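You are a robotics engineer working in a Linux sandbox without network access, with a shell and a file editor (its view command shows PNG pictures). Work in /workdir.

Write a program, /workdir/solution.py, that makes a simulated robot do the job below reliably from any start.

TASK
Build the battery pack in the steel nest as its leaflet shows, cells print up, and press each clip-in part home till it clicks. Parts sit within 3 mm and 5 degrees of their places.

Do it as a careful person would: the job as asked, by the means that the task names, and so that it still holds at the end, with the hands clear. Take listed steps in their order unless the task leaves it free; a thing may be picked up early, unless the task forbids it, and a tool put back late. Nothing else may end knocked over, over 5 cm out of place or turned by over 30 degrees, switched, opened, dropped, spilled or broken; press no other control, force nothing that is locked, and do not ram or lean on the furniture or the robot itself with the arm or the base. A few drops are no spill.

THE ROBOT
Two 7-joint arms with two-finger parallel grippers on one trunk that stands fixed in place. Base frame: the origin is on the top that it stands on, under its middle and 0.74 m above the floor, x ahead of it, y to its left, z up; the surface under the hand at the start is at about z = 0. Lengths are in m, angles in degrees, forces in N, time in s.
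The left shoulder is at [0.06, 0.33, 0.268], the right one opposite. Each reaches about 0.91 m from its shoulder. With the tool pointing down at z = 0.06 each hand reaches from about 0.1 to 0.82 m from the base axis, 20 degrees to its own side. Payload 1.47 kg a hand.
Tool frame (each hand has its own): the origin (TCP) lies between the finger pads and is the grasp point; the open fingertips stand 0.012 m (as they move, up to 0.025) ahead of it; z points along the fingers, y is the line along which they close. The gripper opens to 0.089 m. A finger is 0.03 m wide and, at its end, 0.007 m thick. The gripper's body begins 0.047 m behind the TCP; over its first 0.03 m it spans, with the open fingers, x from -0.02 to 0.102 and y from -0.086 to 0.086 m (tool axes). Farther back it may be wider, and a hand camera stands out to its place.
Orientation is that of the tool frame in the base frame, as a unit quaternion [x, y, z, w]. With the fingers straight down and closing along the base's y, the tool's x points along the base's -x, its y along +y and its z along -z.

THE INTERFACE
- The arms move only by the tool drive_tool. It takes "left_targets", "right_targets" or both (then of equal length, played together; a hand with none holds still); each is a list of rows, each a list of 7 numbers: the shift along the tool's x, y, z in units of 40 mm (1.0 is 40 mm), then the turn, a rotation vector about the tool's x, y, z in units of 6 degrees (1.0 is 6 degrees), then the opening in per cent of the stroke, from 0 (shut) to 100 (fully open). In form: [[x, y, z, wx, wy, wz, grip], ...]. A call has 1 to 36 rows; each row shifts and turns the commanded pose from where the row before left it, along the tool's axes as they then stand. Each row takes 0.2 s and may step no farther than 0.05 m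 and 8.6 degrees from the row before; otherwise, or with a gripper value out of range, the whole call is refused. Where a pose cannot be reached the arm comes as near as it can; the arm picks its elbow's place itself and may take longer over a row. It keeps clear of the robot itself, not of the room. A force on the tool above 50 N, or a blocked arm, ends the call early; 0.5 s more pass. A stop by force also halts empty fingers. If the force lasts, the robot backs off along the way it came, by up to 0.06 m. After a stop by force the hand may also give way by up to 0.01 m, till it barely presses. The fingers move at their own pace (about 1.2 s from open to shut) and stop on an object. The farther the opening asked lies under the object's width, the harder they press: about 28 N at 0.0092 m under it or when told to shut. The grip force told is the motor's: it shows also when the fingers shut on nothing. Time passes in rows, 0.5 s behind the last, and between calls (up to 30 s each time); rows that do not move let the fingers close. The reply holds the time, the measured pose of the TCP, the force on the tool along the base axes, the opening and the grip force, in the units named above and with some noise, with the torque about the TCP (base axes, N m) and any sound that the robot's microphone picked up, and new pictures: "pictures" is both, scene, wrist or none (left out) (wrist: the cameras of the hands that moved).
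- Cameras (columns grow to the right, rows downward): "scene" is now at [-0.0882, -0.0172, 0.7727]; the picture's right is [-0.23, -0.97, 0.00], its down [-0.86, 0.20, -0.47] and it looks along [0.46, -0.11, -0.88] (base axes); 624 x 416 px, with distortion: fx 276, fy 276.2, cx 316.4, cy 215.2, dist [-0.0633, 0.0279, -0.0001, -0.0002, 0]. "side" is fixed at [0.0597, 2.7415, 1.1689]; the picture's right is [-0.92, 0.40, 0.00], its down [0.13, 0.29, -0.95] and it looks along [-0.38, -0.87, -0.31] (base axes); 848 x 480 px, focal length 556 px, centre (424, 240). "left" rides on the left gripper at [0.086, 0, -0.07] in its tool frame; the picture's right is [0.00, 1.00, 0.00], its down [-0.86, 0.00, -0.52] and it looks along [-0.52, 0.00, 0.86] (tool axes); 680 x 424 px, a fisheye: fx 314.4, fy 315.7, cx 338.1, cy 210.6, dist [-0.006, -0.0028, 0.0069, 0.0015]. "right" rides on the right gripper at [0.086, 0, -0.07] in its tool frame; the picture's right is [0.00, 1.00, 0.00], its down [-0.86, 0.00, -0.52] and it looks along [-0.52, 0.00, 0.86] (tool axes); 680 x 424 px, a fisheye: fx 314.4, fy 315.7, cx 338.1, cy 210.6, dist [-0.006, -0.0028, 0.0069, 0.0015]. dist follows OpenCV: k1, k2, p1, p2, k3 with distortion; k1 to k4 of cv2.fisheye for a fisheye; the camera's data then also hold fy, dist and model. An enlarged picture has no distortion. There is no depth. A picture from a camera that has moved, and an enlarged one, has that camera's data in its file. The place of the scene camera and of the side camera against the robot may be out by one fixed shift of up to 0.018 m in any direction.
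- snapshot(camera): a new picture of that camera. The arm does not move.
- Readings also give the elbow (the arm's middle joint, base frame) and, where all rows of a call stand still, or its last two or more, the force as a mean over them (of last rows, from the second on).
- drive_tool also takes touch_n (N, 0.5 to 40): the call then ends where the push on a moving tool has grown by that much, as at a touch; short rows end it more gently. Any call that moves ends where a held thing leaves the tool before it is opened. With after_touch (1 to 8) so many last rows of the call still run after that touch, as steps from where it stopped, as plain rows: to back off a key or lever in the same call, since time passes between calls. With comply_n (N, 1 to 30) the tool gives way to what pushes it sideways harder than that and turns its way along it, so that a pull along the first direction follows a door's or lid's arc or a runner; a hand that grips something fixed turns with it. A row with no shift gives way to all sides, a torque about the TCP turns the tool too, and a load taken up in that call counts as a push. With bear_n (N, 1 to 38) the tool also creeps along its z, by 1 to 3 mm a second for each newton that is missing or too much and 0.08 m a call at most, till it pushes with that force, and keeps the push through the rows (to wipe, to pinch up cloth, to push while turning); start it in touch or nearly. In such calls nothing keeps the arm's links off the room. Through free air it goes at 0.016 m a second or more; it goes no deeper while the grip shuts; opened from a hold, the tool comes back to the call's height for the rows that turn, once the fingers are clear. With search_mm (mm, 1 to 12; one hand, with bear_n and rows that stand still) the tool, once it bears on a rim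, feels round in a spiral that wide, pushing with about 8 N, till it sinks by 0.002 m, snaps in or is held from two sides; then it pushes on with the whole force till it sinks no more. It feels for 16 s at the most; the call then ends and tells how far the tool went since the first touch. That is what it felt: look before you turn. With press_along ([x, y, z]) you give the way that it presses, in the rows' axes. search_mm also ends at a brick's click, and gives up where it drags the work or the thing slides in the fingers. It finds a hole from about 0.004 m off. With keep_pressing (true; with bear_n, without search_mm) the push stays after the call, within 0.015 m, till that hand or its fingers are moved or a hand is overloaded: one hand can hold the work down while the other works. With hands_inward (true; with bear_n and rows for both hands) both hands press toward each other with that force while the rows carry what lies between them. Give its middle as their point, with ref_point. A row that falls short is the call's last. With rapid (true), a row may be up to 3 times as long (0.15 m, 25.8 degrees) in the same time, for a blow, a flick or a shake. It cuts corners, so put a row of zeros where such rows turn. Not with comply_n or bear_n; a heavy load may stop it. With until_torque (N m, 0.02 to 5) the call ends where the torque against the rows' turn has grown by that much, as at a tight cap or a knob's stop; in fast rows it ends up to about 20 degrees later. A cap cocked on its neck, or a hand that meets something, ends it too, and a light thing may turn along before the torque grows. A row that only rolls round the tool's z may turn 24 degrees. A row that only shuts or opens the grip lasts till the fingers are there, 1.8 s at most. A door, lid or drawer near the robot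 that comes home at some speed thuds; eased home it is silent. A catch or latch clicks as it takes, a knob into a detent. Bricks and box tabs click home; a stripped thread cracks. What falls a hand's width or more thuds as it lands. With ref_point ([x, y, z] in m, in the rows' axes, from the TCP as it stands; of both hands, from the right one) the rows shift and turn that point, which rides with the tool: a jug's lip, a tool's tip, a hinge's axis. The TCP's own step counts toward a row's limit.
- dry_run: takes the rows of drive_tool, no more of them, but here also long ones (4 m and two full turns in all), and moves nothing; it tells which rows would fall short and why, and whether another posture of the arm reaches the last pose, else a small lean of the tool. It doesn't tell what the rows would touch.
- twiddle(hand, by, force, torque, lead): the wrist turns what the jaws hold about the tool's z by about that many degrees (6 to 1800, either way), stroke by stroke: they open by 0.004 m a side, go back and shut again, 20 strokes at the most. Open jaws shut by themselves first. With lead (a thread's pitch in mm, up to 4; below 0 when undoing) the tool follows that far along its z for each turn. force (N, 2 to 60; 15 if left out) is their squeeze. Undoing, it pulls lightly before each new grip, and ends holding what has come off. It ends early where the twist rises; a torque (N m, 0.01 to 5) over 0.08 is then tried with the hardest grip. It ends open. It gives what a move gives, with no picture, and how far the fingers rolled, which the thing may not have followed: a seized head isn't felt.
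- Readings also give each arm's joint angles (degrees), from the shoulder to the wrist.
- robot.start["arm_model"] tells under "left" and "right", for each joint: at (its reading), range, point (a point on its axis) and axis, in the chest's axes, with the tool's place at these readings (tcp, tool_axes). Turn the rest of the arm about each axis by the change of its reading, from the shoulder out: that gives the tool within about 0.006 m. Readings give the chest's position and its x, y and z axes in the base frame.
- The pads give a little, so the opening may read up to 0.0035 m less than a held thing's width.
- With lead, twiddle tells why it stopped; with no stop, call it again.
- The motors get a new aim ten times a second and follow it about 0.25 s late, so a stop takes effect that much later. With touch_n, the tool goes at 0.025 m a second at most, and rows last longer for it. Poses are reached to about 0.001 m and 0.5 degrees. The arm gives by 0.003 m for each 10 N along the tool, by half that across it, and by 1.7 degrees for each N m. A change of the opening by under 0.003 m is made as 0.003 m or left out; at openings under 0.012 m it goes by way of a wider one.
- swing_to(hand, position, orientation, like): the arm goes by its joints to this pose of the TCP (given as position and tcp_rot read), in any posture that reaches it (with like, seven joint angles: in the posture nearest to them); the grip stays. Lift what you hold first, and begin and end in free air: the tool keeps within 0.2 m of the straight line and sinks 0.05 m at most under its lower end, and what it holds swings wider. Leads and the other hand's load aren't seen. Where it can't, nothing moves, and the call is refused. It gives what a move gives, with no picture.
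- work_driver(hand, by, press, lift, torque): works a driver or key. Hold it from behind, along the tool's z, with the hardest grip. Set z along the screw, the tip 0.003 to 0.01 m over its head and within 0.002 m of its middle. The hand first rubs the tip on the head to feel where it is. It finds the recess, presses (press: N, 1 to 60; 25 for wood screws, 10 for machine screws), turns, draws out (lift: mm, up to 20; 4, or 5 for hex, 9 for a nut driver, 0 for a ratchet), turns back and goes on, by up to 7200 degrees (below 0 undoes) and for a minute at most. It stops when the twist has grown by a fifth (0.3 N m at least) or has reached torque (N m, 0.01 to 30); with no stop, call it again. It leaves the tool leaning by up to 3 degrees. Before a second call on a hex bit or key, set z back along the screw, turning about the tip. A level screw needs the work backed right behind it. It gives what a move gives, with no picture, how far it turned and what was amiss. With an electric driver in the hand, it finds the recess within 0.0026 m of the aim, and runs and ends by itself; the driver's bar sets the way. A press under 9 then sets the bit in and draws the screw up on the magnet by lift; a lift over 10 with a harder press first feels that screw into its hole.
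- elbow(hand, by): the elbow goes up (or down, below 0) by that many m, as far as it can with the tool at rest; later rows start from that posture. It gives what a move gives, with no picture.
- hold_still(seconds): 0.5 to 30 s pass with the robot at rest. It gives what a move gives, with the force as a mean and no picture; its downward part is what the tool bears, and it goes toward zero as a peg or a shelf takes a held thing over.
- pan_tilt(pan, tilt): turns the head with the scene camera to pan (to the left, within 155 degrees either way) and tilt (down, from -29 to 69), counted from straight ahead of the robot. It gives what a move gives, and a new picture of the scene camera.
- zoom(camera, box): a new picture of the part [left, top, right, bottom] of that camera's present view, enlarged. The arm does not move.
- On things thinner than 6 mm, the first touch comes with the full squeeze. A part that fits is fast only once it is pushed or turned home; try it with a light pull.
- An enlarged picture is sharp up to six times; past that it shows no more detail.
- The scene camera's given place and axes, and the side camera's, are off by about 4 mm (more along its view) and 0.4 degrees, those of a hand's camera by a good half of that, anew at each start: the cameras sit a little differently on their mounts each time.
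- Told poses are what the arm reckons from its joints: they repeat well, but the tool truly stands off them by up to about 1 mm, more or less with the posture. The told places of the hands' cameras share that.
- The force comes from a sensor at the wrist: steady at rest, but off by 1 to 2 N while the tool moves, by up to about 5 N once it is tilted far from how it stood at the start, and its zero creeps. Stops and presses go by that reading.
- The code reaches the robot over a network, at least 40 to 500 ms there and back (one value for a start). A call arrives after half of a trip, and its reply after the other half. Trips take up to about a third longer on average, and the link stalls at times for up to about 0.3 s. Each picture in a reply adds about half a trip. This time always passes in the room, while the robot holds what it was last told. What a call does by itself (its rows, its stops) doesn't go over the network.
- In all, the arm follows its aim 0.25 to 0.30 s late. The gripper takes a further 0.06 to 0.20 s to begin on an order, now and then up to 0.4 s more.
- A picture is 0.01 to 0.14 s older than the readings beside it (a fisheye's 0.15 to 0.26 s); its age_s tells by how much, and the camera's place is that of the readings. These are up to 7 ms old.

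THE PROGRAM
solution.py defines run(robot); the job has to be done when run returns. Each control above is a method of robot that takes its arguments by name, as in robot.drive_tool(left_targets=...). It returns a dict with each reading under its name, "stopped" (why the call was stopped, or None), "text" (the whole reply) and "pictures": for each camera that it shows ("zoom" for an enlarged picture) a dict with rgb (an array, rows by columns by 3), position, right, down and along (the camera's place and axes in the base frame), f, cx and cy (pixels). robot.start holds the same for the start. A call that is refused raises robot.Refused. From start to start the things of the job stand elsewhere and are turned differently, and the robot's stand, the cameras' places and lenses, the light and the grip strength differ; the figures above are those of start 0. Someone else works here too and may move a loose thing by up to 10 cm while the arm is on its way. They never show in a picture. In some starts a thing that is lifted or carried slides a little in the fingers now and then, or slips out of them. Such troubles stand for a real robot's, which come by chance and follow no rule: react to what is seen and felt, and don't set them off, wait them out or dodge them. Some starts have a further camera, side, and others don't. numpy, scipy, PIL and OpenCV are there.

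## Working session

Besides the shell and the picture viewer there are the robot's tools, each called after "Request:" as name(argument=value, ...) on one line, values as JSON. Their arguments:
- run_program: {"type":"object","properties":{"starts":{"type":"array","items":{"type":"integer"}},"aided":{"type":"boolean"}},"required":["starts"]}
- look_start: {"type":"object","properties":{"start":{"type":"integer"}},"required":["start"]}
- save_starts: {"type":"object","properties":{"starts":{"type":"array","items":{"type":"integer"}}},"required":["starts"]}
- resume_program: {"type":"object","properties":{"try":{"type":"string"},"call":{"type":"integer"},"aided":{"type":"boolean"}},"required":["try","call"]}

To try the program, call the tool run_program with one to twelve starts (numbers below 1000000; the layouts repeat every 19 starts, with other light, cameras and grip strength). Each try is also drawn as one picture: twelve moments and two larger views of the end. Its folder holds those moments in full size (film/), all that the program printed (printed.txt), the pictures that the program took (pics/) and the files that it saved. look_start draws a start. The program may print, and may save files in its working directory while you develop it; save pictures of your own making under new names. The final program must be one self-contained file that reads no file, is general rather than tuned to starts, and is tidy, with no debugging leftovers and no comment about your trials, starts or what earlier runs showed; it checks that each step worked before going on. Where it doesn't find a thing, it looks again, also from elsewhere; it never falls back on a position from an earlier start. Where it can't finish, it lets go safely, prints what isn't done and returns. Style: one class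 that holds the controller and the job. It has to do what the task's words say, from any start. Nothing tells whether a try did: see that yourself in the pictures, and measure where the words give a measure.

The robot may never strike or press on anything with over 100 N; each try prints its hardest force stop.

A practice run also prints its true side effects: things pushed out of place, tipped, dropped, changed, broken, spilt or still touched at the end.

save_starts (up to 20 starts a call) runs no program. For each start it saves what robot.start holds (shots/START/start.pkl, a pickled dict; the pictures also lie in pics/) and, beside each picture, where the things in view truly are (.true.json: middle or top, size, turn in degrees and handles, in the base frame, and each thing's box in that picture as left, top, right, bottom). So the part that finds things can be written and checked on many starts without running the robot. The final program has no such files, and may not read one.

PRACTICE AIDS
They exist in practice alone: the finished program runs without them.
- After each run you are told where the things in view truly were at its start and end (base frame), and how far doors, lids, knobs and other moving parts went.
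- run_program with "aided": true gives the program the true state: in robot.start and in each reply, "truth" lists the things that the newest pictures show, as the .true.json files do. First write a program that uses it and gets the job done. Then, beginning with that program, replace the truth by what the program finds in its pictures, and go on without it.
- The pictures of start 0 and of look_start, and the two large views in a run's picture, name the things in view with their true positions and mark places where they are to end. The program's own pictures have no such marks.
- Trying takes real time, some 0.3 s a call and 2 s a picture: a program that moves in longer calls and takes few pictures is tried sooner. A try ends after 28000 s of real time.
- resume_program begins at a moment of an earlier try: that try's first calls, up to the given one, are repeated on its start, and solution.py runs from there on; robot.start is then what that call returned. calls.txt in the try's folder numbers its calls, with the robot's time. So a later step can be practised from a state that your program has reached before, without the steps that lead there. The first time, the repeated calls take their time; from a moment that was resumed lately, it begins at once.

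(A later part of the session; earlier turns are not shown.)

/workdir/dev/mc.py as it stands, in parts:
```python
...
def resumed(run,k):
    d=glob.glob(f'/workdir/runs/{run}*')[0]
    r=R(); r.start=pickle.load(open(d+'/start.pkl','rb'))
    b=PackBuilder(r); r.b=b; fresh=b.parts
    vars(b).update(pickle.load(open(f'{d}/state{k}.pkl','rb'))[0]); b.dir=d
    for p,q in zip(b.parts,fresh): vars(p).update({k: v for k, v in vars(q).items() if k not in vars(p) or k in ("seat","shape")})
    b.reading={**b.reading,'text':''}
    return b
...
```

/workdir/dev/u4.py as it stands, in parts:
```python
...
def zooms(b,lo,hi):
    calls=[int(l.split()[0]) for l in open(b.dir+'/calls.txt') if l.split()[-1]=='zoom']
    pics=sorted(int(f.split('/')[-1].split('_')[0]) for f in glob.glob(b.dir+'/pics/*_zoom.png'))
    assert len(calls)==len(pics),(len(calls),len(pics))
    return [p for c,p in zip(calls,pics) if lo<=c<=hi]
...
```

Request:
run_program(starts=[136,137,138,139,140,141,142,143,144,145,146,147])

```text
start 136: the program ran to its end; ended at 1778 s after 977 calls; force stops 0; side effects: none; picture: runs/045_start136/film.png
truly, at the start (base frame, m): pack chassis middle [0.191, 0.074, 0.023], turned 165.0 degrees; pack cell middle [0.112, -0.194, 0.005], turned -110.0 degrees; spacer pad middle [0.353, -0.285, 0.015], turned 58.0 degrees; pack cell middle [0.299, -0.291, 0.013], turned -90.0 degrees; protection board middle [0.447, -0.29, 0.021], turned -90.0 degrees; tab bridge middle [0.232, -0.301, 0.013], turned -174.0 degrees; terminal block middle [0.453, -0.36, 0.014], turned -162.0 degrees; fuse middle [0.191, -0.162, 0.011], turned -159.0 degrees; pack cover middle [0.442, -0.153, 0.023], turned 148.0 degrees; terminal cap middle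 [0.409, -0.396, 0.014], turned -174.0 degrees; pack kit board middle [0.335, -0.13, 0.008], turned -90.0 degrees; assembly nest middle [0.27, -0.13, 0.018], turned -90.0 degrees; pack leaflet middle [0.659, -0.136, 0.133], turned -92.0 degrees; new anvil middle [0.365, 0.2, 0.019], turned -90.0 degrees; anvil holder middle [0.365, 0.2, 0.005], turned -90.0 degrees; work t-shirt middle [0.134, -0.594, 0.046], its own corners (two of the hem, then the upper outer ends) [[0.092, -0.691, 0.002], [0.11, -0.66, 0.002], [0.174, -0.691, 0.031], [0.16, -0.689, 0.004]], the middle of its top edge [0.156, -0.535, 0.079], 12% lying open
truly, at the end (base frame, m): pack chassis middle [0.271, -0.129, 0.038], turned -90.0 degrees; pack cell middle [0.271, -0.104, 0.051], turned -90.0 degrees; spacer pad middle [0.271, -0.1, 0.043], turned 90.0 degrees; pack cell middle [0.271, -0.103, 0.036], turned -90.0 degrees; protection board middle [0.271, -0.177, 0.039], turned -90.0 degrees; tab bridge middle [0.271, -0.151, 0.043], turned -90.0 degrees; terminal block middle [0.271, -0.185, 0.053], turned -90.0 degrees; fuse middle [0.271, -0.168, 0.047], turned 90.0 degrees; pack cover middle [0.271, -0.129, 0.046], turned -90.0 degrees; terminal cap middle [0.271, -0.185, 0.068], turned -90.0 degrees; work t-shirt middle [0.134, -0.594, 0.046], its own corners (two of the hem, then the upper outer ends) [[0.092, -0.691, 0.002], [0.11, -0.66, 0.002], [0.174, -0.691, 0.031], [0.16, -0.689, 0.004]], the middle of its top edge [0.156, -0.535, 0.079], 12% lying open; folded work t-shirt middle [0.124, -0.879, 0.029], turned -89.0 degrees; folded work t-shirt middle [0.141, -0.874, 0.009], turned -91.0 degrees
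The pack is built.

start 137: the program ran to its end; ended at 1893 s after 887 calls; force stops 0; side effects: none; picture: runs/045_start137/film.png
truly, at the start (base frame, m): pack chassis middle [0.175, 0.112, 0.022], turned -45.0 degrees; pack cell middle [0.159, -0.115, 0.01], turned 160.0 degrees; spacer pad middle [0.448, -0.074, 0.01], turned -79.0 degrees; pack cell middle [0.299, -0.241, 0.013], turned -90.0 degrees; protection board middle [0.447, -0.24, 0.021], turned -90.0 degrees; tab bridge middle [0.224, -0.244, 0.013], turned -141.0 degrees; terminal block middle [0.367, -0.33, 0.025], turned -90.0 degrees; fuse middle [0.496, -0.322, 0.003], turned 86.0 degrees; pack cover middle [0.382, 0.068, 0.023], turned 165.0 degrees; terminal cap middle [0.419, -0.337, 0.014], turned 25.0 degrees; pack kit board middle [0.335, -0.08, 0.008], turned -90.0 degrees; assembly nest middle [0.27, -0.08, 0.018], turned -90.0 degrees; new anvil middle [0.365, 0.25, 0.019], turned -90.0 degrees; anvil holder middle [0.365, 0.25, 0.005], turned -90.0 degrees; pack leaflet middle [0.628, -0.153, 0.133], turned -89.0 degrees; stop bar middle [0.293, 0.4, 0.096], turned -90.0 degrees
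truly, at the end (base frame, m): pack chassis middle [0.271, -0.079, 0.038], turned -90.0 degrees; pack cell middle [0.272, -0.054, 0.051], turned -90.0 degrees; spacer pad middle [0.272, -0.051, 0.043], turned -90.0 degrees; pack cell middle [0.272, -0.054, 0.036], turned -90.0 degrees; protection board middle [0.271, -0.127, 0.039], turned -90.0 degrees; tab bridge middle [0.271, -0.101, 0.043], turned -89.0 degrees; terminal block middle [0.271, -0.135, 0.053], turned -90.0 degrees; fuse middle [0.271, -0.118, 0.047], turned 90.0 degrees; pack cover middle [0.271, -0.079, 0.046], turned -90.0 degrees; terminal cap middle [0.271, -0.135, 0.068], turned 90.0 degrees; folded work t-shirt middle [0.124, -0.829, 0.029], turned -89.0 degrees; folded work t-shirt middle [0.141, -0.824, 0.009], turned -91.0 degrees; work t-shirt middle [0.133, -0.538, 0.04], its own corners (two of the hem, then the upper outer ends) [[0.092, -0.641, 0.002], [0.11, -0.61, 0.002], [0.179, -0.638, 0.036], [0.16, -0.639, 0.002]], the middle of its top edge [0.158, -0.467, 0.059], 14% lying open; stop bar middle [0.293, 0.4, 0.096], turned -90.0 degrees; upper die shoe middle [0.287, 0.4, 0.073], turned -90.0 degrees; knurled nut middle [0.242, 0.4, 0.055], turned -90.0 degrees
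The pack is built.

start 138: the program ran to its end; ended at 1552 s after 799 calls; force stops 0; side effects: none; picture: runs/045_start138/film.png
truly, at the start (base frame, m): pack chassis middle [0.207, -0.088, 0.023], turned 46.0 degrees; pack cell middle [0.17, -0.458, 0.011], turned -169.0 degrees; spacer pad middle [0.404, -0.217, 0.01], turned 93.0 degrees; pack cell middle [0.299, -0.441, 0.013], turned -90.0 degrees; protection board middle [0.447, -0.44, 0.021], turned -90.0 degrees; tab bridge middle [0.073, -0.489, 0.005], turned 173.0 degrees; terminal block middle [0.371, -0.565, 0.012], turned -90.0 degrees; fuse middle [0.304, -0.547, 0.011], turned -96.0 degrees; pack cover middle [0.385, -0.071, 0.023], turned -23.0 degrees; terminal cap middle [0.495, -0.526, 0.01], turned 152.0 degrees; work t-shirt middle [0.134, -0.744, 0.046], its own corners (two of the hem, then the upper outer ends) [[0.092, -0.841, 0.002], [0.11, -0.81, 0.002], [0.173, -0.841, 0.031], [0.16, -0.839, 0.004]], the middle of its top edge [0.156, -0.685, 0.079], 12% lying open; new anvil middle [0.365, 0.05, 0.019], turned -90.0 degrees; anvil holder middle [0.365, 0.05, 0.005], turned -90.0 degrees; die leaflet middle [0.604, 0.2, 0.133], turned -90.0 degrees; pack leaflet middle [0.62, -0.25, 0.133], turned -89.0 degrees; stop bar middle [0.293, 0.2, 0.096], turned -90.0 degrees
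truly, at the end (base frame, m): pack chassis middle [0.271, -0.28, 0.038], turned -90.0 degrees; pack cell middle [0.271, -0.254, 0.051], turned -90.0 degrees; spacer pad middle [0.271, -0.251, 0.043], turned 90.0 degrees; pack cell middle [0.271, -0.254, 0.036], turned -90.0 degrees; protection board middle [0.272, -0.328, 0.039], turned -90.0 degrees; terminal block middle [0.272, -0.336, 0.052], turned 90.0 degrees; fuse middle [0.272, -0.319, 0.047], turned 90.0 degrees; pack cover middle [0.271, -0.28, 0.046], turned -90.0 degrees; terminal cap middle [0.272, -0.336, 0.068], turned 90.0 degrees; work t-shirt middle [0.134, -0.744, 0.046], its own corners (two of the hem, then the upper outer ends) [[0.092, -0.841, 0.002], [0.11, -0.81, 0.002], [0.173, -0.841, 0.031], [0.16, -0.839, 0.004]], the middle of its top edge [0.156, -0.685, 0.079], 12% lying open; folded work t-shirt middle [0.124, -1.029, 0.029], turned -89.0 degrees; folded work t-shirt middle [0.141, -1.024, 0.009], turned -91.0 degrees
The pack is built.

start 139: the program ran to its end; ended at 1623 s after 958 calls; force stops 0; side effects: none; picture: runs/045_start139/film.png
truly, at the start (base frame, m): pack chassis middle [0.164, 0.087, 0.023], turned 77.0 degrees; pack cell middle [0.165, -0.26, 0.013], turned -15.0 degrees; spacer pad middle [0.38, -0.221, 0.01], turned 89.0 degrees; pack cell middle [0.296, -0.426, 0.01], turned -170.0 degrees; protection board middle [0.397, -0.29, 0.021], turned -90.0 degrees; tab bridge middle [0.14, -0.392, 0.013], turned 168.0 degrees; terminal block middle [0.379, -0.421, 0.011], turned -90.0 degrees; fuse middle [0.278, -0.371, 0.011], turned -142.0 degrees; pack cover middle [0.332, -0.017, 0.023], turned -91.0 degrees; terminal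 cap middle [0.426, -0.417, 0.011], turned -40.0 degrees; work t-shirt middle [0.084, -0.594, 0.046], its own corners (two of the hem, then the upper outer ends) [[0.042, -0.691, 0.002], [0.06, -0.66, 0.002], [0.123, -0.691, 0.031], [0.11, -0.689, 0.004]], the middle of its top edge [0.106, -0.535, 0.079], 12% lying open; pack leaflet middle [0.582, -0.202, 0.133], turned -87.0 degrees; pack kit board middle [0.285, -0.13, 0.008], turned -90.0 degrees; assembly nest middle [0.22, -0.13, 0.018], turned -90.0 degrees; folded work t-shirt middle [0.074, -0.879, 0.029], turned -89.0 degrees; folded work t-shirt middle [0.091, -0.874, 0.009], turned -91.0 degrees
truly, at the end (base frame, m): pack chassis middle [0.221, -0.129, 0.038], turned -90.0 degrees; pack cell middle [0.222, -0.103, 0.051], turned -90.0 degrees; spacer pad middle [0.221, -0.101, 0.043], turned 90.0 degrees; pack cell middle [0.222, -0.103, 0.036], turned -90.0 degrees; protection board middle [0.221, -0.177, 0.039], turned -90.0 degrees; tab bridge middle [0.221, -0.151, 0.043], turned -90.0 degrees; terminal block middle [0.221, -0.185, 0.053], turned 90.0 degrees; fuse middle [0.221, -0.168, 0.047], turned 89.0 degrees; pack cover middle [0.221, -0.129, 0.046], turned -90.0 degrees; terminal cap middle [0.221, -0.185, 0.068], turned -90.0 degrees; work t-shirt middle [0.084, -0.592, 0.044], its own corners (two of the hem, then the upper outer ends) [[0.042, -0.691, 0.002], [0.06, -0.66, 0.002], [0.124, -0.691, 0.032], [0.11, -0.689, 0.004]], the middle of its top edge [0.105, -0.528, 0.06], 13% lying open; folded work t-shirt middle [0.074, -0.879, 0.029], turned -89.0 degrees; folded work t-shirt middle [0.091, -0.874, 0.009], turned -91.0 degrees; burnt anvil middle [0.335, 0.47, 0.014], turned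 -90.0 degrees; stop bar middle [0.243, 0.35, 0.096], turned -90.0 degrees; upper die shoe middle [0.237, 0.35, 0.073], turned -90.0 degrees
The pack is built.

start 140: the program ran to its end; ended at 1434 s after 873 calls; force stops 0; side effects: none; picture: runs/045_start140/film.png
truly, at the start (base frame, m): pack chassis middle [0.2, 0.113, 0.023], turned -113.0 degrees; pack cell middle [0.136, -0.211, 0.005], turned 169.0 degrees; spacer pad middle [0.365, -0.196, 0.016], turned -53.0 degrees; pack cell middle [0.299, -0.241, 0.013], turned -90.0 degrees; protection board middle [0.447, -0.24, 0.021], turned -90.0 degrees; tab bridge middle [0.195, -0.313, 0.013], turned 178.0 degrees; terminal block middle [0.462, -0.367, 0.012], turned -90.0 degrees; fuse middle [0.319, -0.336, 0.011], turned 68.0 degrees; pack cover middle [0.45, 0.033, 0.023], turned -72.0 degrees; terminal cap middle [0.494, -0.319, 0.01], turned -152.0 degrees; pack leaflet middle [0.645, -0.128, 0.133], turned -87.0 degrees; pack kit board middle [0.335, -0.08, 0.008], turned -90.0 degrees; assembly nest middle [0.27, -0.08, 0.018], turned -90.0 degrees; new anvil middle [0.365, 0.25, 0.019], turned -90.0 degrees; anvil holder middle [0.365, 0.25, 0.005], turned -90.0 degrees; work t-shirt middle [0.134, -0.544, 0.046], its own corners (two of the hem, then the upper outer ends) [[0.092, -0.641, 0.002], [0.11, -0.61, 0.002], [0.173, -0.641, 0.031], [0.16, -0.639, 0.004]], the middle of its top edge [0.156, -0.485, 0.079], 12% lying open
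truly, at the end (base frame, m): pack chassis middle [0.271, -0.079, 0.038], turned -90.0 degrees; pack cell middle [0.272, -0.054, 0.051], turned -90.0 degrees; spacer pad middle [0.272, -0.051, 0.043], turned -90.0 degrees; pack cell middle [0.271, -0.053, 0.036], turned -90.0 degrees; protection board middle [0.271, -0.127, 0.039], turned -90.0 degrees; tab bridge middle [0.271, -0.101, 0.043], turned -90.0 degrees; terminal block middle [0.271, -0.135, 0.053], turned -90.0 degrees; fuse middle [0.271, -0.118, 0.047], turned 90.0 degrees; pack cover middle [0.271, -0.079, 0.046], turned -90.0 degrees; terminal cap middle [0.271, -0.135, 0.068], turned 90.0 degrees; folded work t-shirt middle [0.124, -0.829, 0.029], turned -89.0 degrees; folded work t-shirt middle [0.141, -0.824, 0.009], turned -91.0 degrees; work t-shirt middle [0.122, -0.541, 0.041], its own corners (two of the hem, then the upper outer ends) [[0.092, -0.641, 0.002], [0.11, -0.61, 0.002], [0.17, -0.643, 0.033], [0.155, -0.641, 0.008]], the middle of its top edge [0.146, -0.479, 0.071], 14% lying open; stop bar middle [0.293, 0.4, 0.096], turned -90.0 degrees; upper die shoe middle [0.287, 0.4, 0.073], turned -90.0 degrees; knurled nut middle [0.242, 0.4, 0.055], turned -90.0 degrees
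The pack is built.

start 141: the program ran to its end; ended at 1503 s after 891 calls; force stops 0; side effects: none; picture: runs/045_start141/film.png
truly, at the start (base frame, m): pack chassis middle [0.279, 0.216, 0.022], turned 118.0 degrees; pack cell middle [0.02, -0.196, 0.005], turned -86.0 degrees; spacer pad middle [0.403, -0.12, 0.01], turned 152.0 degrees; pack cell middle [0.299, -0.241, 0.013], turned -90.0 degrees; protection board middle [0.447, -0.24, 0.021], turned -90.0 degrees; tab bridge middle [0.094, -0.121, 0.005], turned 172.0 degrees; terminal block middle [0.331, -0.349, 0.014], turned -134.0 degrees; fuse middle [0.385, -0.359, 0.011], turned -105.0 degrees; pack cover middle [0.419, 0.088, 0.023], turned -114.0 degrees; terminal cap middle [0.427, -0.308, 0.014], turned -54.0 degrees; pack kit board middle [0.335, -0.08, 0.008], turned -90.0 degrees; assembly nest middle [0.27, -0.08, 0.018], turned -90.0 degrees; new anvil middle [0.365, 0.25, 0.019], turned -90.0 degrees; anvil holder middle [0.365, 0.25, 0.005], turned -90.0 degrees; pack leaflet middle [0.618, -0.178, 0.133], turned -88.0 degrees; stop bar middle [0.293, 0.4, 0.096], turned -90.0 degrees
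truly, at the end (base frame, m): pack chassis middle [0.271, -0.079, 0.038], turned -90.0 degrees; spacer pad middle [0.272, -0.05, 0.043], turned 90.0 degrees; pack cell middle [0.272, -0.054, 0.051], turned -90.0 degrees; protection board middle [0.271, -0.127, 0.039], turned -90.0 degrees; tab bridge middle [0.271, -0.101, 0.043], turned -90.0 degrees; terminal block middle [0.271, -0.135, 0.053], turned -90.0 degrees; fuse middle [0.271, -0.118, 0.047], turned 89.0 degrees; pack cover middle [0.271, -0.079, 0.046], turned -90.0 degrees; terminal cap middle [0.271, -0.135, 0.068], turned -90.0 degrees; folded work t-shirt middle [0.124, -0.829, 0.029], turned -89.0 degrees; work t-shirt middle [0.134, -0.544, 0.046], its own corners (two of the hem, then the upper outer ends) [[0.092, -0.641, 0.002], [0.11, -0.61, 0.002], [0.174, -0.641, 0.031], [0.16, -0.639, 0.004]], the middle of its top edge [0.156, -0.485, 0.079], 12% lying open; folded work t-shirt middle [0.141, -0.824, 0.009], turned -91.0 degrees; stop bar middle [0.293, 0.4, 0.096], turned -90.0 degrees; upper die shoe middle [0.287, 0.4, 0.073], turned -90.0 degrees; knurled nut middle [0.242, 0.4, 0.055], turned -90.0 degrees; burnt anvil middle [0.385, 0.52, 0.014], turned -90.0 degrees
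The pack is built.

start 142: the program ran to its end; ended at 2566 s after 1405 calls; force stops 0; side effects: none; picture: runs/045_start142/film.png
truly, at the start (base frame, m): pack chassis middle [0.26, -0.136, 0.023], turned -74.0 degrees; pack cell middle [0.046, -0.575, 0.005], turned -12.0 degrees; spacer pad middle [0.362, -0.578, 0.016], turned 1.0 degrees; pack cell middle [0.299, -0.541, 0.013], turned -90.0 degrees; protection board middle [0.447, -0.54, 0.021], turned -90.0 degrees; tab bridge middle [0.031, -0.445, 0.005], turned -16.0 degrees; terminal block middle [0.394, -0.674, 0.006], turned 171.0 degrees; fuse middle [0.338, -0.651, 0.011], turned 6.0 degrees; pack cover middle [0.443, -0.365, 0.023], turned -120.0 degrees; terminal cap middle [0.473, -0.69, 0.006], turned -84.0 degrees; die leaflet middle [0.604, 0.1, 0.133], turned -90.0 degrees; stop bar middle [0.293, 0.1, 0.096], turned -90.0 degrees; new anvil middle [0.365, -0.05, 0.019], turned -90.0 degrees; upper die shoe middle [0.287, 0.1, 0.073], turned -90.0 degrees; anvil holder middle [0.365, -0.05, 0.005], turned -90.0 degrees; work t-shirt middle [0.134, -0.844, 0.046], its own corners (two of the hem, then the upper outer ends) [[0.092, -0.941, 0.002], [0.11, -0.91, 0.002], [0.174, -0.941, 0.031], [0.16, -0.939, 0.004]], the middle of its top edge [0.156, -0.785, 0.079], 12% lying open
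truly, at the end (base frame, m): pack chassis middle [0.271, -0.38, 0.038], turned -90.0 degrees; spacer pad middle [0.272, -0.352, 0.043], turned -90.0 degrees; pack cell middle [0.271, -0.355, 0.036], turned -90.0 degrees; protection board middle [0.272, -0.428, 0.039], turned -90.0 degrees; terminal block middle [0.272, -0.436, 0.053], turned -90.0 degrees; fuse middle [0.271, -0.419, 0.047], turned 90.0 degrees; pack cover middle [0.271, -0.38, 0.046], turned -90.0 degrees; terminal cap middle [0.272, -0.436, 0.068], turned 90.0 degrees; work t-shirt middle [0.134, -0.844, 0.046], its own corners (two of the hem, then the upper outer ends) [[0.092, -0.941, 0.002], [0.11, -0.91, 0.002], [0.174, -0.941, 0.031], [0.16, -0.939, 0.004]], the middle of its top edge [0.156, -0.785, 0.079], 12% lying open
The pack is built.

start 143: the program ran to its end; ended at 1687 s after 887 calls; force stops 0; side effects: none; picture: runs/045_start143/film.png
truly, at the start (base frame, m): pack chassis middle [0.384, 0.18, 0.023], turned -170.0 degrees; pack cell middle [0.048, -0.168, 0.005], turned 33.0 degrees; spacer pad middle [0.46, -0.107, 0.01], turned 63.0 degrees; pack cell middle [0.299, -0.241, 0.013], turned -90.0 degrees; protection board middle [0.447, -0.24, 0.021], turned -90.0 degrees; tab bridge middle [0.168, -0.186, 0.005], turned -85.0 degrees; terminal block middle [0.422, -0.369, 0.01], turned -90.0 degrees; fuse middle [0.173, -0.068, 0.003], turned 167.0 degrees; pack cover middle [0.415, 0.031, 0.023], turned -55.0 degrees; terminal cap middle [0.484, -0.309, 0.014], turned -173.0 degrees; pack kit board middle [0.335, -0.08, 0.008], turned -90.0 degrees; assembly nest middle [0.27, -0.08, 0.018], turned -90.0 degrees; pack leaflet middle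 [0.645, -0.049, 0.133], turned -94.0 degrees; new anvil middle [0.365, 0.25, 0.019], turned -90.0 degrees; anvil holder middle [0.365, 0.25, 0.005], turned -90.0 degrees; stop bar middle [0.293, 0.4, 0.096], turned -90.0 degrees
truly, at the end (base frame, m): pack chassis middle [0.271, -0.079, 0.038], turned -90.0 degrees; pack cell middle [0.271, -0.054, 0.051], turned -90.0 degrees; spacer pad middle [0.272, -0.05, 0.043], turned 90.0 degrees; pack cell middle [0.272, -0.053, 0.036], turned -90.0 degrees; protection board middle [0.271, -0.127, 0.039], turned -90.0 degrees; tab bridge middle [0.271, -0.101, 0.043], turned -90.0 degrees; terminal block middle [0.271, -0.135, 0.053], turned -90.0 degrees; fuse middle [0.271, -0.118, 0.047], turned 90.0 degrees; pack cover middle [0.271, -0.079, 0.046], turned -90.0 degrees; terminal cap middle [0.271, -0.135, 0.068], turned -90.0 degrees; folded work t-shirt middle [0.124, -0.829, 0.029], turned -89.0 degrees; work t-shirt middle [0.134, -0.544, 0.046], its own corners (two of the hem, then the upper outer ends) [[0.092, -0.641, 0.002], [0.11, -0.61, 0.002], [0.174, -0.641, 0.031], [0.16, -0.639, 0.004]], the middle of its top edge [0.156, -0.485, 0.079], 12% lying open; folded work t-shirt middle [0.141, -0.824, 0.009], turned -91.0 degrees; stop bar middle [0.293, 0.4, 0.096], turned -90.0 degrees; upper die shoe middle [0.287, 0.4, 0.073], turned -90.0 degrees; knurled nut middle [0.242, 0.4, 0.055], turned -90.0 degrees
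The pack is built.

start 144: the program ran to its end; ended at 1396 s after 834 calls; force stops 0; side effects: none; picture: runs/045_start144/film.png
truly, at the start (base frame, m): pack chassis middle [0.175, 0.036, 0.022], turned 12.0 degrees; pack cell middle [0.213, -0.339, 0.013], turned 85.0 degrees; spacer pad middle [0.416, -0.087, 0.01], turned -168.0 degrees; pack cell middle [0.301, -0.276, 0.013], turned 40.0 degrees; protection board middle [0.447, -0.29, 0.021], turned -90.0 degrees; tab bridge middle [0.129, -0.225, 0.005], turned 174.0 degrees; terminal block middle [0.367, -0.38, 0.025], turned -90.0 degrees; fuse middle [0.493, -0.391, 0.007], turned -25.0 degrees; pack cover middle [0.369, 0.094, 0.023], turned 83.0 degrees; terminal cap middle [0.457, -0.416, 0.011], turned 34.0 degrees; new anvil middle [0.365, 0.2, 0.019], turned -90.0 degrees; anvil holder middle [0.365, 0.2, 0.005], turned -90.0 degrees; pack kit board middle [0.335, -0.13, 0.008], turned -90.0 degrees; assembly nest middle [0.27, -0.13, 0.018], turned -90.0 degrees; stop bar middle [0.293, 0.35, 0.096], turned -90.0 degrees; pack leaflet middle [0.657, -0.123, 0.133], turned -86.0 degrees
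truly, at the end (base frame, m): pack chassis middle [0.271, -0.129, 0.038], turned -90.0 degrees; pack cell middle [0.271, -0.104, 0.036], turned -90.0 degrees; spacer pad middle [0.271, -0.101, 0.043], turned -90.0 degrees; pack cell middle [0.271, -0.104, 0.051], turned -90.0 degrees; protection board middle [0.271, -0.177, 0.039], turned -90.0 degrees; tab bridge middle [0.271, -0.151, 0.043], turned -90.0 degrees; terminal block middle [0.271, -0.185, 0.053], turned -90.0 degrees; fuse middle [0.271, -0.168, 0.047], turned 89.0 degrees; pack cover middle [0.271, -0.129, 0.046], turned -90.0 degrees; terminal cap middle [0.271, -0.185, 0.068], turned -89.0 degrees; work t-shirt middle [0.136, -0.591, 0.044], its own corners (two of the hem, then the upper outer ends) [[0.092, -0.691, 0.002], [0.11, -0.66, 0.002], [0.174, -0.69, 0.031], [0.159, -0.689, 0.004]], the middle of its top edge [0.161, -0.525, 0.067], 13% lying open; folded work t-shirt middle [0.124, -0.879, 0.029], turned -89.0 degrees; folded work t-shirt middle [0.141, -0.874, 0.009], turned -91.0 degrees
The pack is built.

start 145: the program ran to its end; ended at 2189 s after 1302 calls; force stops 0; side effects: none; picture: runs/045_start145/film.png
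truly, at the start (base frame, m): pack chassis middle [0.233, 0.085, 0.023], turned -4.0 degrees; pack cell middle [0.149, -0.25, 0.009], turned 138.0 degrees; spacer pad middle [0.457, -0.054, 0.01], turned -7.0 degrees; pack cell middle [0.299, -0.241, 0.013], turned -90.0 degrees; protection board middle [0.447, -0.24, 0.021], turned -90.0 degrees; tab bridge middle [0.172, -0.368, 0.009], turned -109.0 degrees; terminal block middle [0.304, -0.368, 0.011], turned -90.0 degrees; fuse middle [0.383, -0.352, 0.011], turned -30.0 degrees; pack cover middle [0.413, 0.105, 0.023], turned -13.0 degrees; terminal cap middle [0.496, -0.357, 0.01], turned -134.0 degrees; pack kit board middle [0.335, -0.08, 0.008], turned -90.0 degrees; assembly nest middle [0.27, -0.08, 0.018], turned -90.0 degrees; new anvil middle [0.365, 0.25, 0.019], turned -90.0 degrees; anvil holder middle [0.365, 0.25, 0.005], turned -90.0 degrees; pack leaflet middle [0.658, -0.152, 0.133], turned -87.0 degrees; stop bar middle [0.293, 0.4, 0.096], turned -90.0 degrees
truly, at the end (base frame, m): pack chassis middle [0.271, -0.079, 0.038], turned -90.0 degrees; pack cell middle [0.271, -0.054, 0.051], turned -90.0 degrees; spacer pad middle [0.271, -0.051, 0.043], turned -90.0 degrees; pack cell middle [0.272, -0.054, 0.036], turned -90.0 degrees; protection board middle [0.271, -0.127, 0.039], turned -90.0 degrees; tab bridge middle [0.271, -0.101, 0.043], turned -90.0 degrees; terminal block middle [0.271, -0.135, 0.053], turned -90.0 degrees; fuse middle [0.271, -0.118, 0.047], turned 90.0 degrees; pack cover middle [0.271, -0.079, 0.046], turned -90.0 degrees; terminal cap middle [0.271, -0.135, 0.068], turned 90.0 degrees; folded work t-shirt middle [0.124, -0.829, 0.029], turned -89.0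 degrees; work t-shirt middle [0.134, -0.544, 0.046], its own corners (two of the hem, then the upper outer ends) [[0.092, -0.641, 0.002], [0.11, -0.61, 0.002], [0.173, -0.641, 0.031], [0.16, -0.639, 0.004]], the middle of its top edge [0.156, -0.485, 0.079], 12% lying open; folded work t-shirt middle [0.141, -0.824, 0.009], turned -91.0 degrees; stop bar middle [0.293, 0.4, 0.096], turned -90.0 degrees; upper die shoe middle [0.287, 0.4, 0.073], turned -90.0 degrees; knurled nut middle [0.242, 0.4, 0.055], turned -90.0 degrees
The pack is built.

start 146: the program ran to its end; ended at 1518 s after 778 calls; force stops 0; side effects: none; picture: runs/045_start146/film.png
truly, at the start (base frame, m): pack chassis middle [0.253, 0.069, 0.023], turned -166.0 degrees; pack cell middle [0.174, -0.157, 0.011], turned 126.0 degrees; spacer pad middle [0.414, -0.059, 0.01], turned 52.0 degrees; pack cell middle [0.299, -0.241, 0.013], turned -90.0 degrees; protection board middle [0.447, -0.24, 0.021], turned -90.0 degrees; tab bridge middle [0.264, -0.329, 0.013], turned 77.0 degrees; terminal block middle [0.325, -0.356, 0.014], turned -101.0 degrees; fuse middle [0.394, -0.366, 0.008], turned -95.0 degrees; pack cover middle [0.426, 0.143, 0.023], turned 78.0 degrees; terminal cap middle [0.466, -0.349, 0.014], turned -73.0 degrees; new anvil middle [0.365, 0.25, 0.019], turned -90.0 degrees; pack leaflet middle [0.644, -0.104, 0.133], turned -98.0 degrees; anvil holder middle [0.365, 0.25, 0.005], turned -90.0 degrees; pack kit board middle [0.335, -0.08, 0.008], turned -90.0 degrees; assembly nest middle [0.27, -0.08, 0.018], turned -90.0 degrees; die leaflet middle [0.604, 0.4, 0.133], turned -90.0 degrees
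truly, at the end (base frame, m): pack chassis middle [0.271, -0.079, 0.038], turned -90.0 degrees; pack cell middle [0.271, -0.054, 0.051], turned -91.0 degrees; spacer pad middle [0.271, -0.051, 0.043], turned 90.0 degrees; pack cell middle [0.272, -0.054, 0.036], turned -90.0 degrees; protection board middle [0.271, -0.127, 0.039], turned -91.0 degrees; tab bridge middle [0.271, -0.101, 0.043], turned -90.0 degrees; terminal block middle [0.271, -0.135, 0.053], turned -90.0 degrees; fuse middle [0.271, -0.118, 0.047], turned 90.0 degrees; pack cover middle [0.271, -0.079, 0.046], turned -90.0 degrees; terminal cap middle [0.271, -0.135, 0.068], turned -90.0 degrees; folded work t-shirt middle [0.124, -0.829, 0.029], turned -89.0 degrees; work t-shirt middle [0.134, -0.544, 0.046], its own corners (two of the hem, then the upper outer ends) [[0.092, -0.641, 0.002], [0.11, -0.61, 0.002], [0.174, -0.641, 0.031], [0.16, -0.639, 0.004]], the middle of its top edge [0.156, -0.485, 0.079], 12% lying open; folded work t-shirt middle [0.141, -0.824, 0.009], turned -91.0 degrees; stop bar middle [0.293, 0.4, 0.096], turned -90.0 degrees; upper die shoe middle [0.287, 0.4, 0.073], turned -90.0 degrees; knurled nut middle [0.242, 0.4, 0.055], turned -90.0 degrees
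The pack is built.

start 147: the program ran to its end; ended at 1993 s after 1040 calls; force stops 1, the hardest at 50 N; side effects: none; picture: runs/045_start147/film.png
truly, at the start (base frame, m): pack chassis middle [0.263, 0.21, 0.022], turned 52.0 degrees; pack cell middle [0.185, -0.233, 0.013], turned 37.0 degrees; spacer pad middle [0.395, -0.143, 0.01], turned 78.0 degrees; pack cell middle [0.299, -0.241, 0.013], turned -90.0 degrees; protection board middle [0.447, -0.24, 0.021], turned -90.0 degrees; tab bridge middle [0.199, -0.401, 0.005], turned 153.0 degrees; terminal block middle [0.328, -0.332, 0.014], turned -156.0 degrees; fuse middle [0.351, -0.365, 0.007], turned -90.0 degrees; pack cover middle [0.405, 0.009, 0.023], turned 62.0 degrees; terminal cap middle [0.475, -0.342, 0.014], turned 21.0 degrees; new anvil middle [0.365, 0.25, 0.019], turned -90.0 degrees; anvil holder middle [0.365, 0.25, 0.005], turned -90.0 degrees; pack kit board middle [0.335, -0.08, 0.008], turned -90.0 degrees; assembly nest middle [0.27, -0.08, 0.018], turned -90.0 degrees; stop bar middle [0.293, 0.4, 0.096], turned -90.0 degrees; pack leaflet middle [0.65, -0.11, 0.133], turned -83.0 degrees
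truly, at the end (base frame, m): pack chassis middle [0.271, -0.079, 0.038], turned -90.0 degrees; pack cell middle [0.272, -0.054, 0.051], turned -90.0 degrees; spacer pad middle [0.272, -0.051, 0.043], turned 90.0 degrees; pack cell middle [0.272, -0.054, 0.036], turned -89.0 degrees; protection board middle [0.272, -0.127, 0.039], turned -90.0 degrees; tab bridge middle [0.271, -0.101, 0.043], turned -90.0 degrees; terminal block middle [0.272, -0.135, 0.053], turned 90.0 degrees; fuse middle [0.272, -0.118, 0.047], turned 89.0 degrees; pack cover middle [0.271, -0.079, 0.046], turned -90.0 degrees; terminal cap middle [0.272, -0.135, 0.068], turned 90.0 degrees; folded work t-shirt middle [0.124, -0.829, 0.029], turned -89.0 degrees; work t-shirt middle [0.134, -0.544, 0.046], its own corners (two of the hem, then the upper outer ends) [[0.092, -0.641, 0.002], [0.11, -0.61, 0.002], [0.174, -0.641, 0.031], [0.16, -0.639, 0.004]], the middle of its top edge [0.156, -0.485, 0.079], 12% lying open; folded work t-shirt middle [0.141, -0.824, 0.009], turned -91.0 degrees; stop bar middle [0.293, 0.4, 0.096], turned -90.0 degrees; upper die shoe middle [0.287, 0.4, 0.073], turned -90.0 degrees; knurled nut middle [0.242, 0.4, 0.055], turned -90.0 degrees
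The pack is built.
```

```bash
cd /workdir; md5sum solution.py; cp solution.py dev/final_045.py; ls runs/045_start147 | head; ls runs/045_start147/pics | wc -l; ls runs/045_start147/film | head -20; head -5 runs/045_start147/calls.txt; grep -n -i "stop\|force" runs/045_start147/calls.txt | head
```

```text
893930f1fc9769cd3ffd7a869a3fdb41  solution.py
calls.txt
film
film.png
pics
printed.txt
solution.py
378
00_0s.png
01_55s.png
02_118s.png
03_190s.png
04_307s.png
05_477s.png
06_664s.png
07_923s.png
08_1148s.png
09_1421s.png
10_1665s.png
11_1993s.png
1 0.9 s dry_run
2 7.2 s drive_tool
3 8.5 s hold_still
4 8.8 s zoom
5 9.4 s dry_run
```

View /workdir/runs/045_start142/film.png

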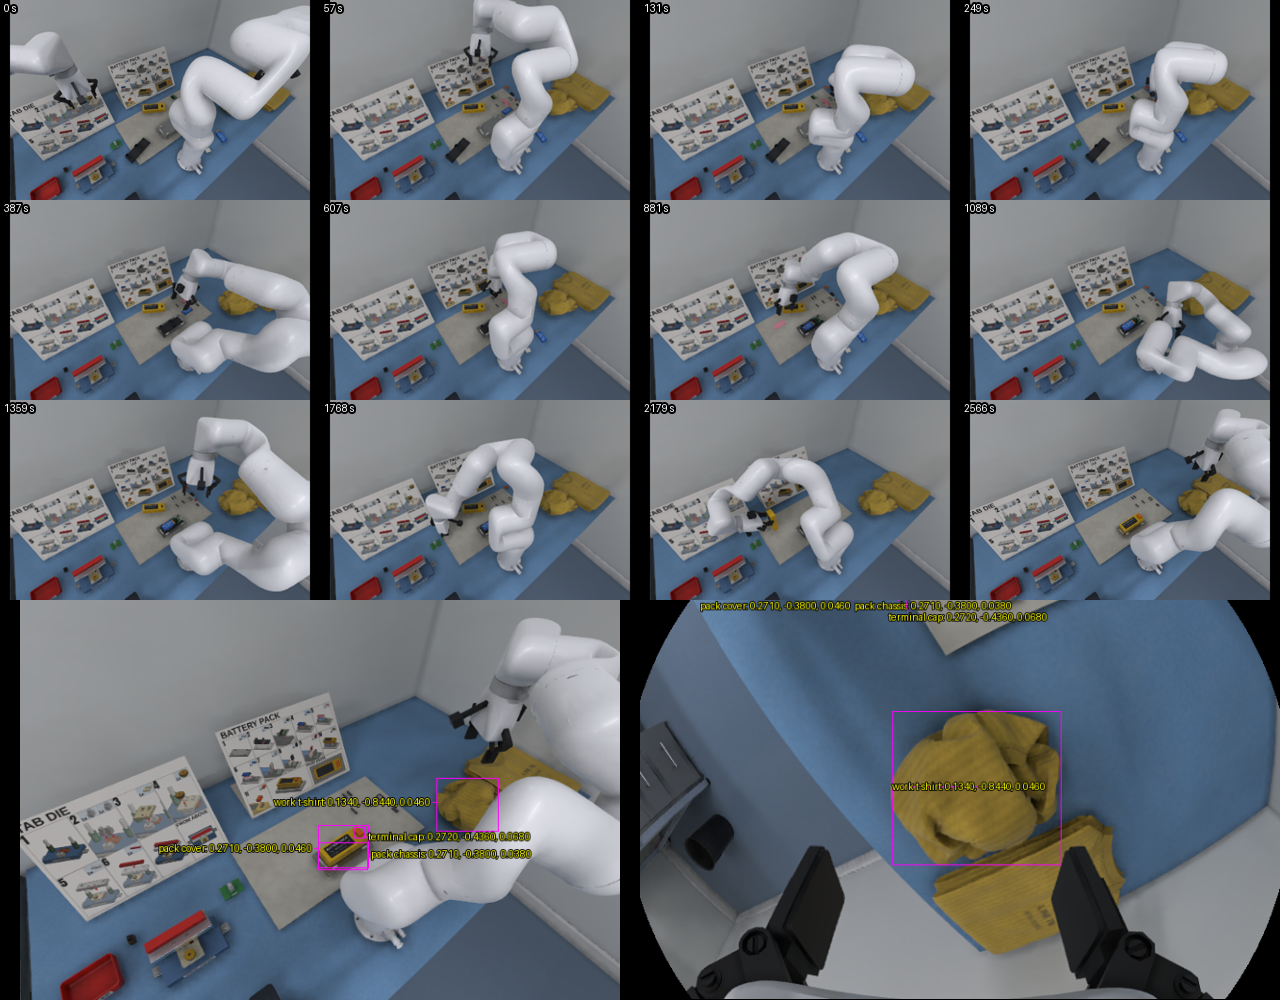

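```bash
cd /workdir/dev; cat > lastopen.py <<'EOF'
"""The last close-up of each run that shows the open pack (blue cell and red fuse)."""
import sys,glob,cv2,numpy as np
tiles=[]
for run in sys.argv[1:]:
    d=glob.glob(f'/workdir/runs/{run}*')[0]; best=None
    for f in sorted(glob.glob(d+'/pics/*_zoom.png'),key=lambda f:int(f.split('/')[-1].split('_')[0]))[-40:]:
        im=cv2.imread(f); h,s,v=cv2.split(cv2.cvtColor(im,cv2.COLOR_BGR2HSV)); n=h.size
        mid=np.zeros_like(h,bool); mid[h.shape[0]//5:-h.shape[0]//5,h.shape[1]//5:-h.shape[1]//5]=1
        green=((h>50)&(h<90)&(s>90)).sum()/n; red=(((h<6)|(h>172))&(s>130)&mid).sum()/n; yellow=((h>17)&(h<32)&(s>140)).sum()/n
        if green>.003 and red>.001 and yellow<.08: best=f
    im=cv2.imread(best); im=cv2.resize(im,(440,440)); cv2.putText(im,run[-3:]+' '+best.split('/')[-1][:3],(4,20),0,.7,(0,0,255),2); tiles.append(im)
while len(tiles)%4: tiles.append(np.zeros_like(tiles[0]))
cv2.imwrite('a.png',np.vstack([np.hstack(tiles[k:k+4]) for k in range(0,len(tiles),4)]))
EOF
python lastopen.py $(for s in $(seq 136 147); do echo 045_start$s; done)
```

```text
[ WARN:0@6.034] global loadsave.cpp:275 findDecoder imread_(''): can't open/read file: check file path/integrity
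Traceback (most recent call last):
  File "/workdir/dev/lastopen.py", line 11, in <module>
    im=cv2.imread(best); im=cv2.resize(im,(440,440)); cv2.putText(im,run[-3:]+' '+best.split('/')[-1][:3],(4,20),0,.7,(0,0,255),2); tiles.append(im)
                            ~~~~~~~~~~^^^^^^^^^^^^^^
cv2.error: OpenCV(4.12.0) /io/opencv/modules/imgproc/src/resize.cpp:4208: error: (-215:Assertion failed) !ssize.empty() in function 'resize'
```

View /workdir/dev/a.png

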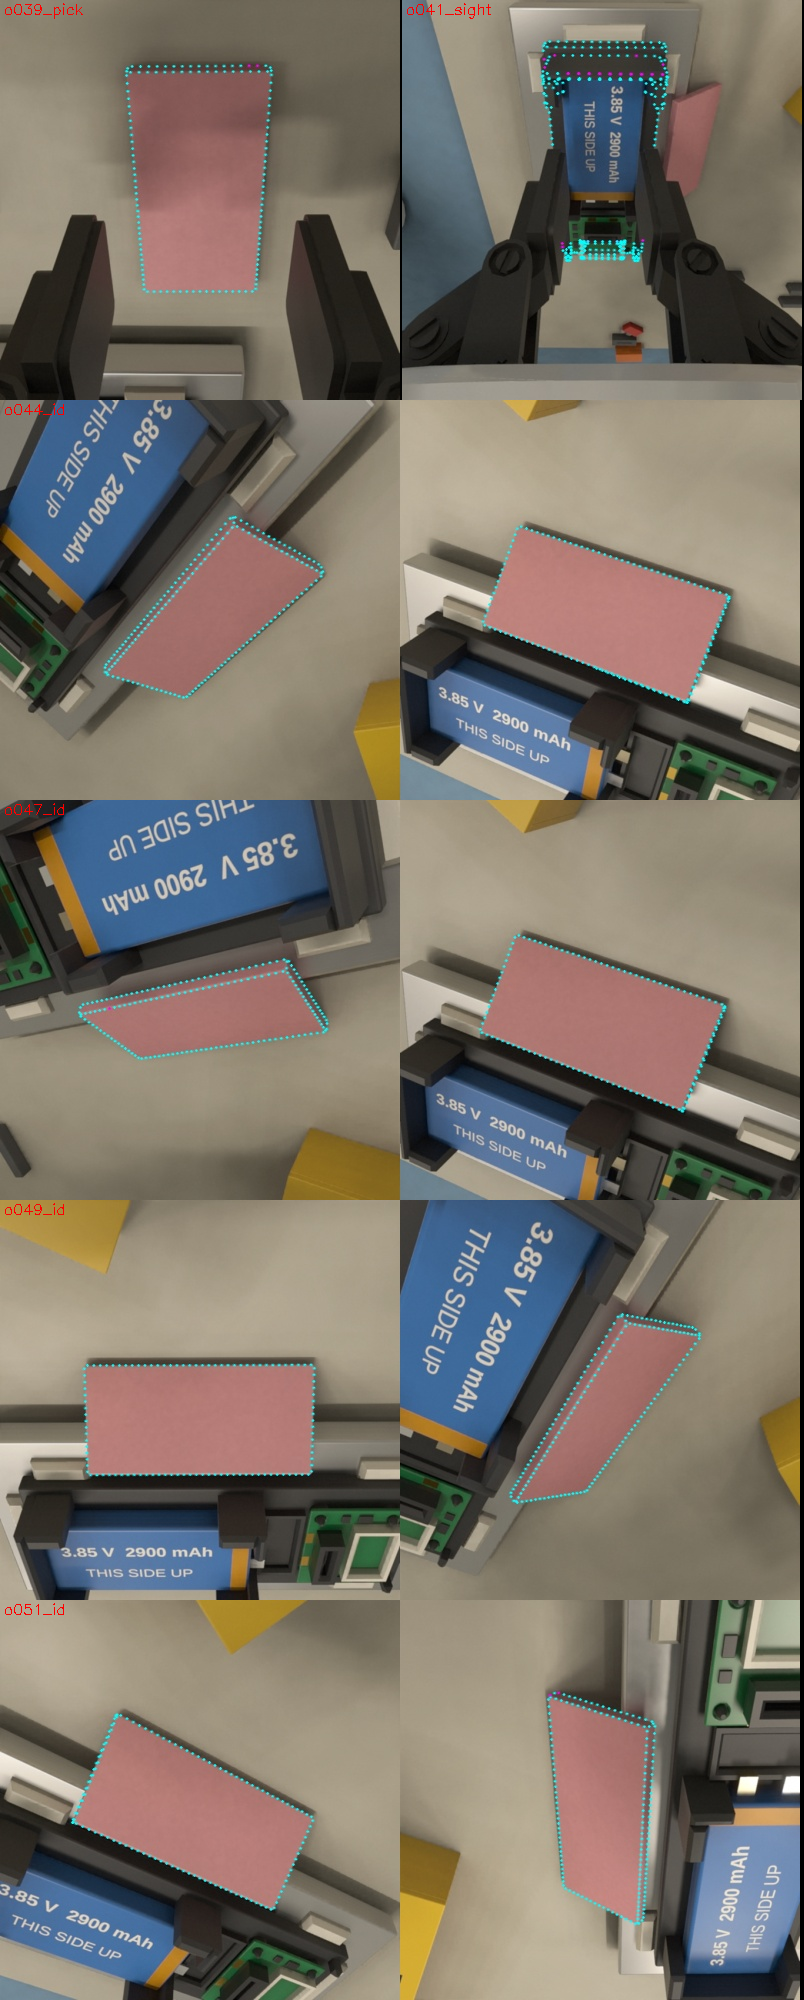

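```bash
cd /workdir/dev; sed -i 's/\[-40:\]/[-70:]/; s/green>.003 and red>.001 and yellow<.08/green>.001 and red>.001 and yellow<.08 and (((h>98)\&(h<118)\&(s>140)).sum()>.01*n)/; s/(h>50)&(h<90)&(s>90)/(h>45)\&(h<95)\&(s>60)/; s/(h<6)|(h>172))&(s>130)/(h<8)|(h>168))\&(s>100)/' lastopen.py; rm -f a.png; python lastopen.py $(for s in $(seq 136 147); do echo 045_start$s; done) && echo ok
```

```text
ok
```

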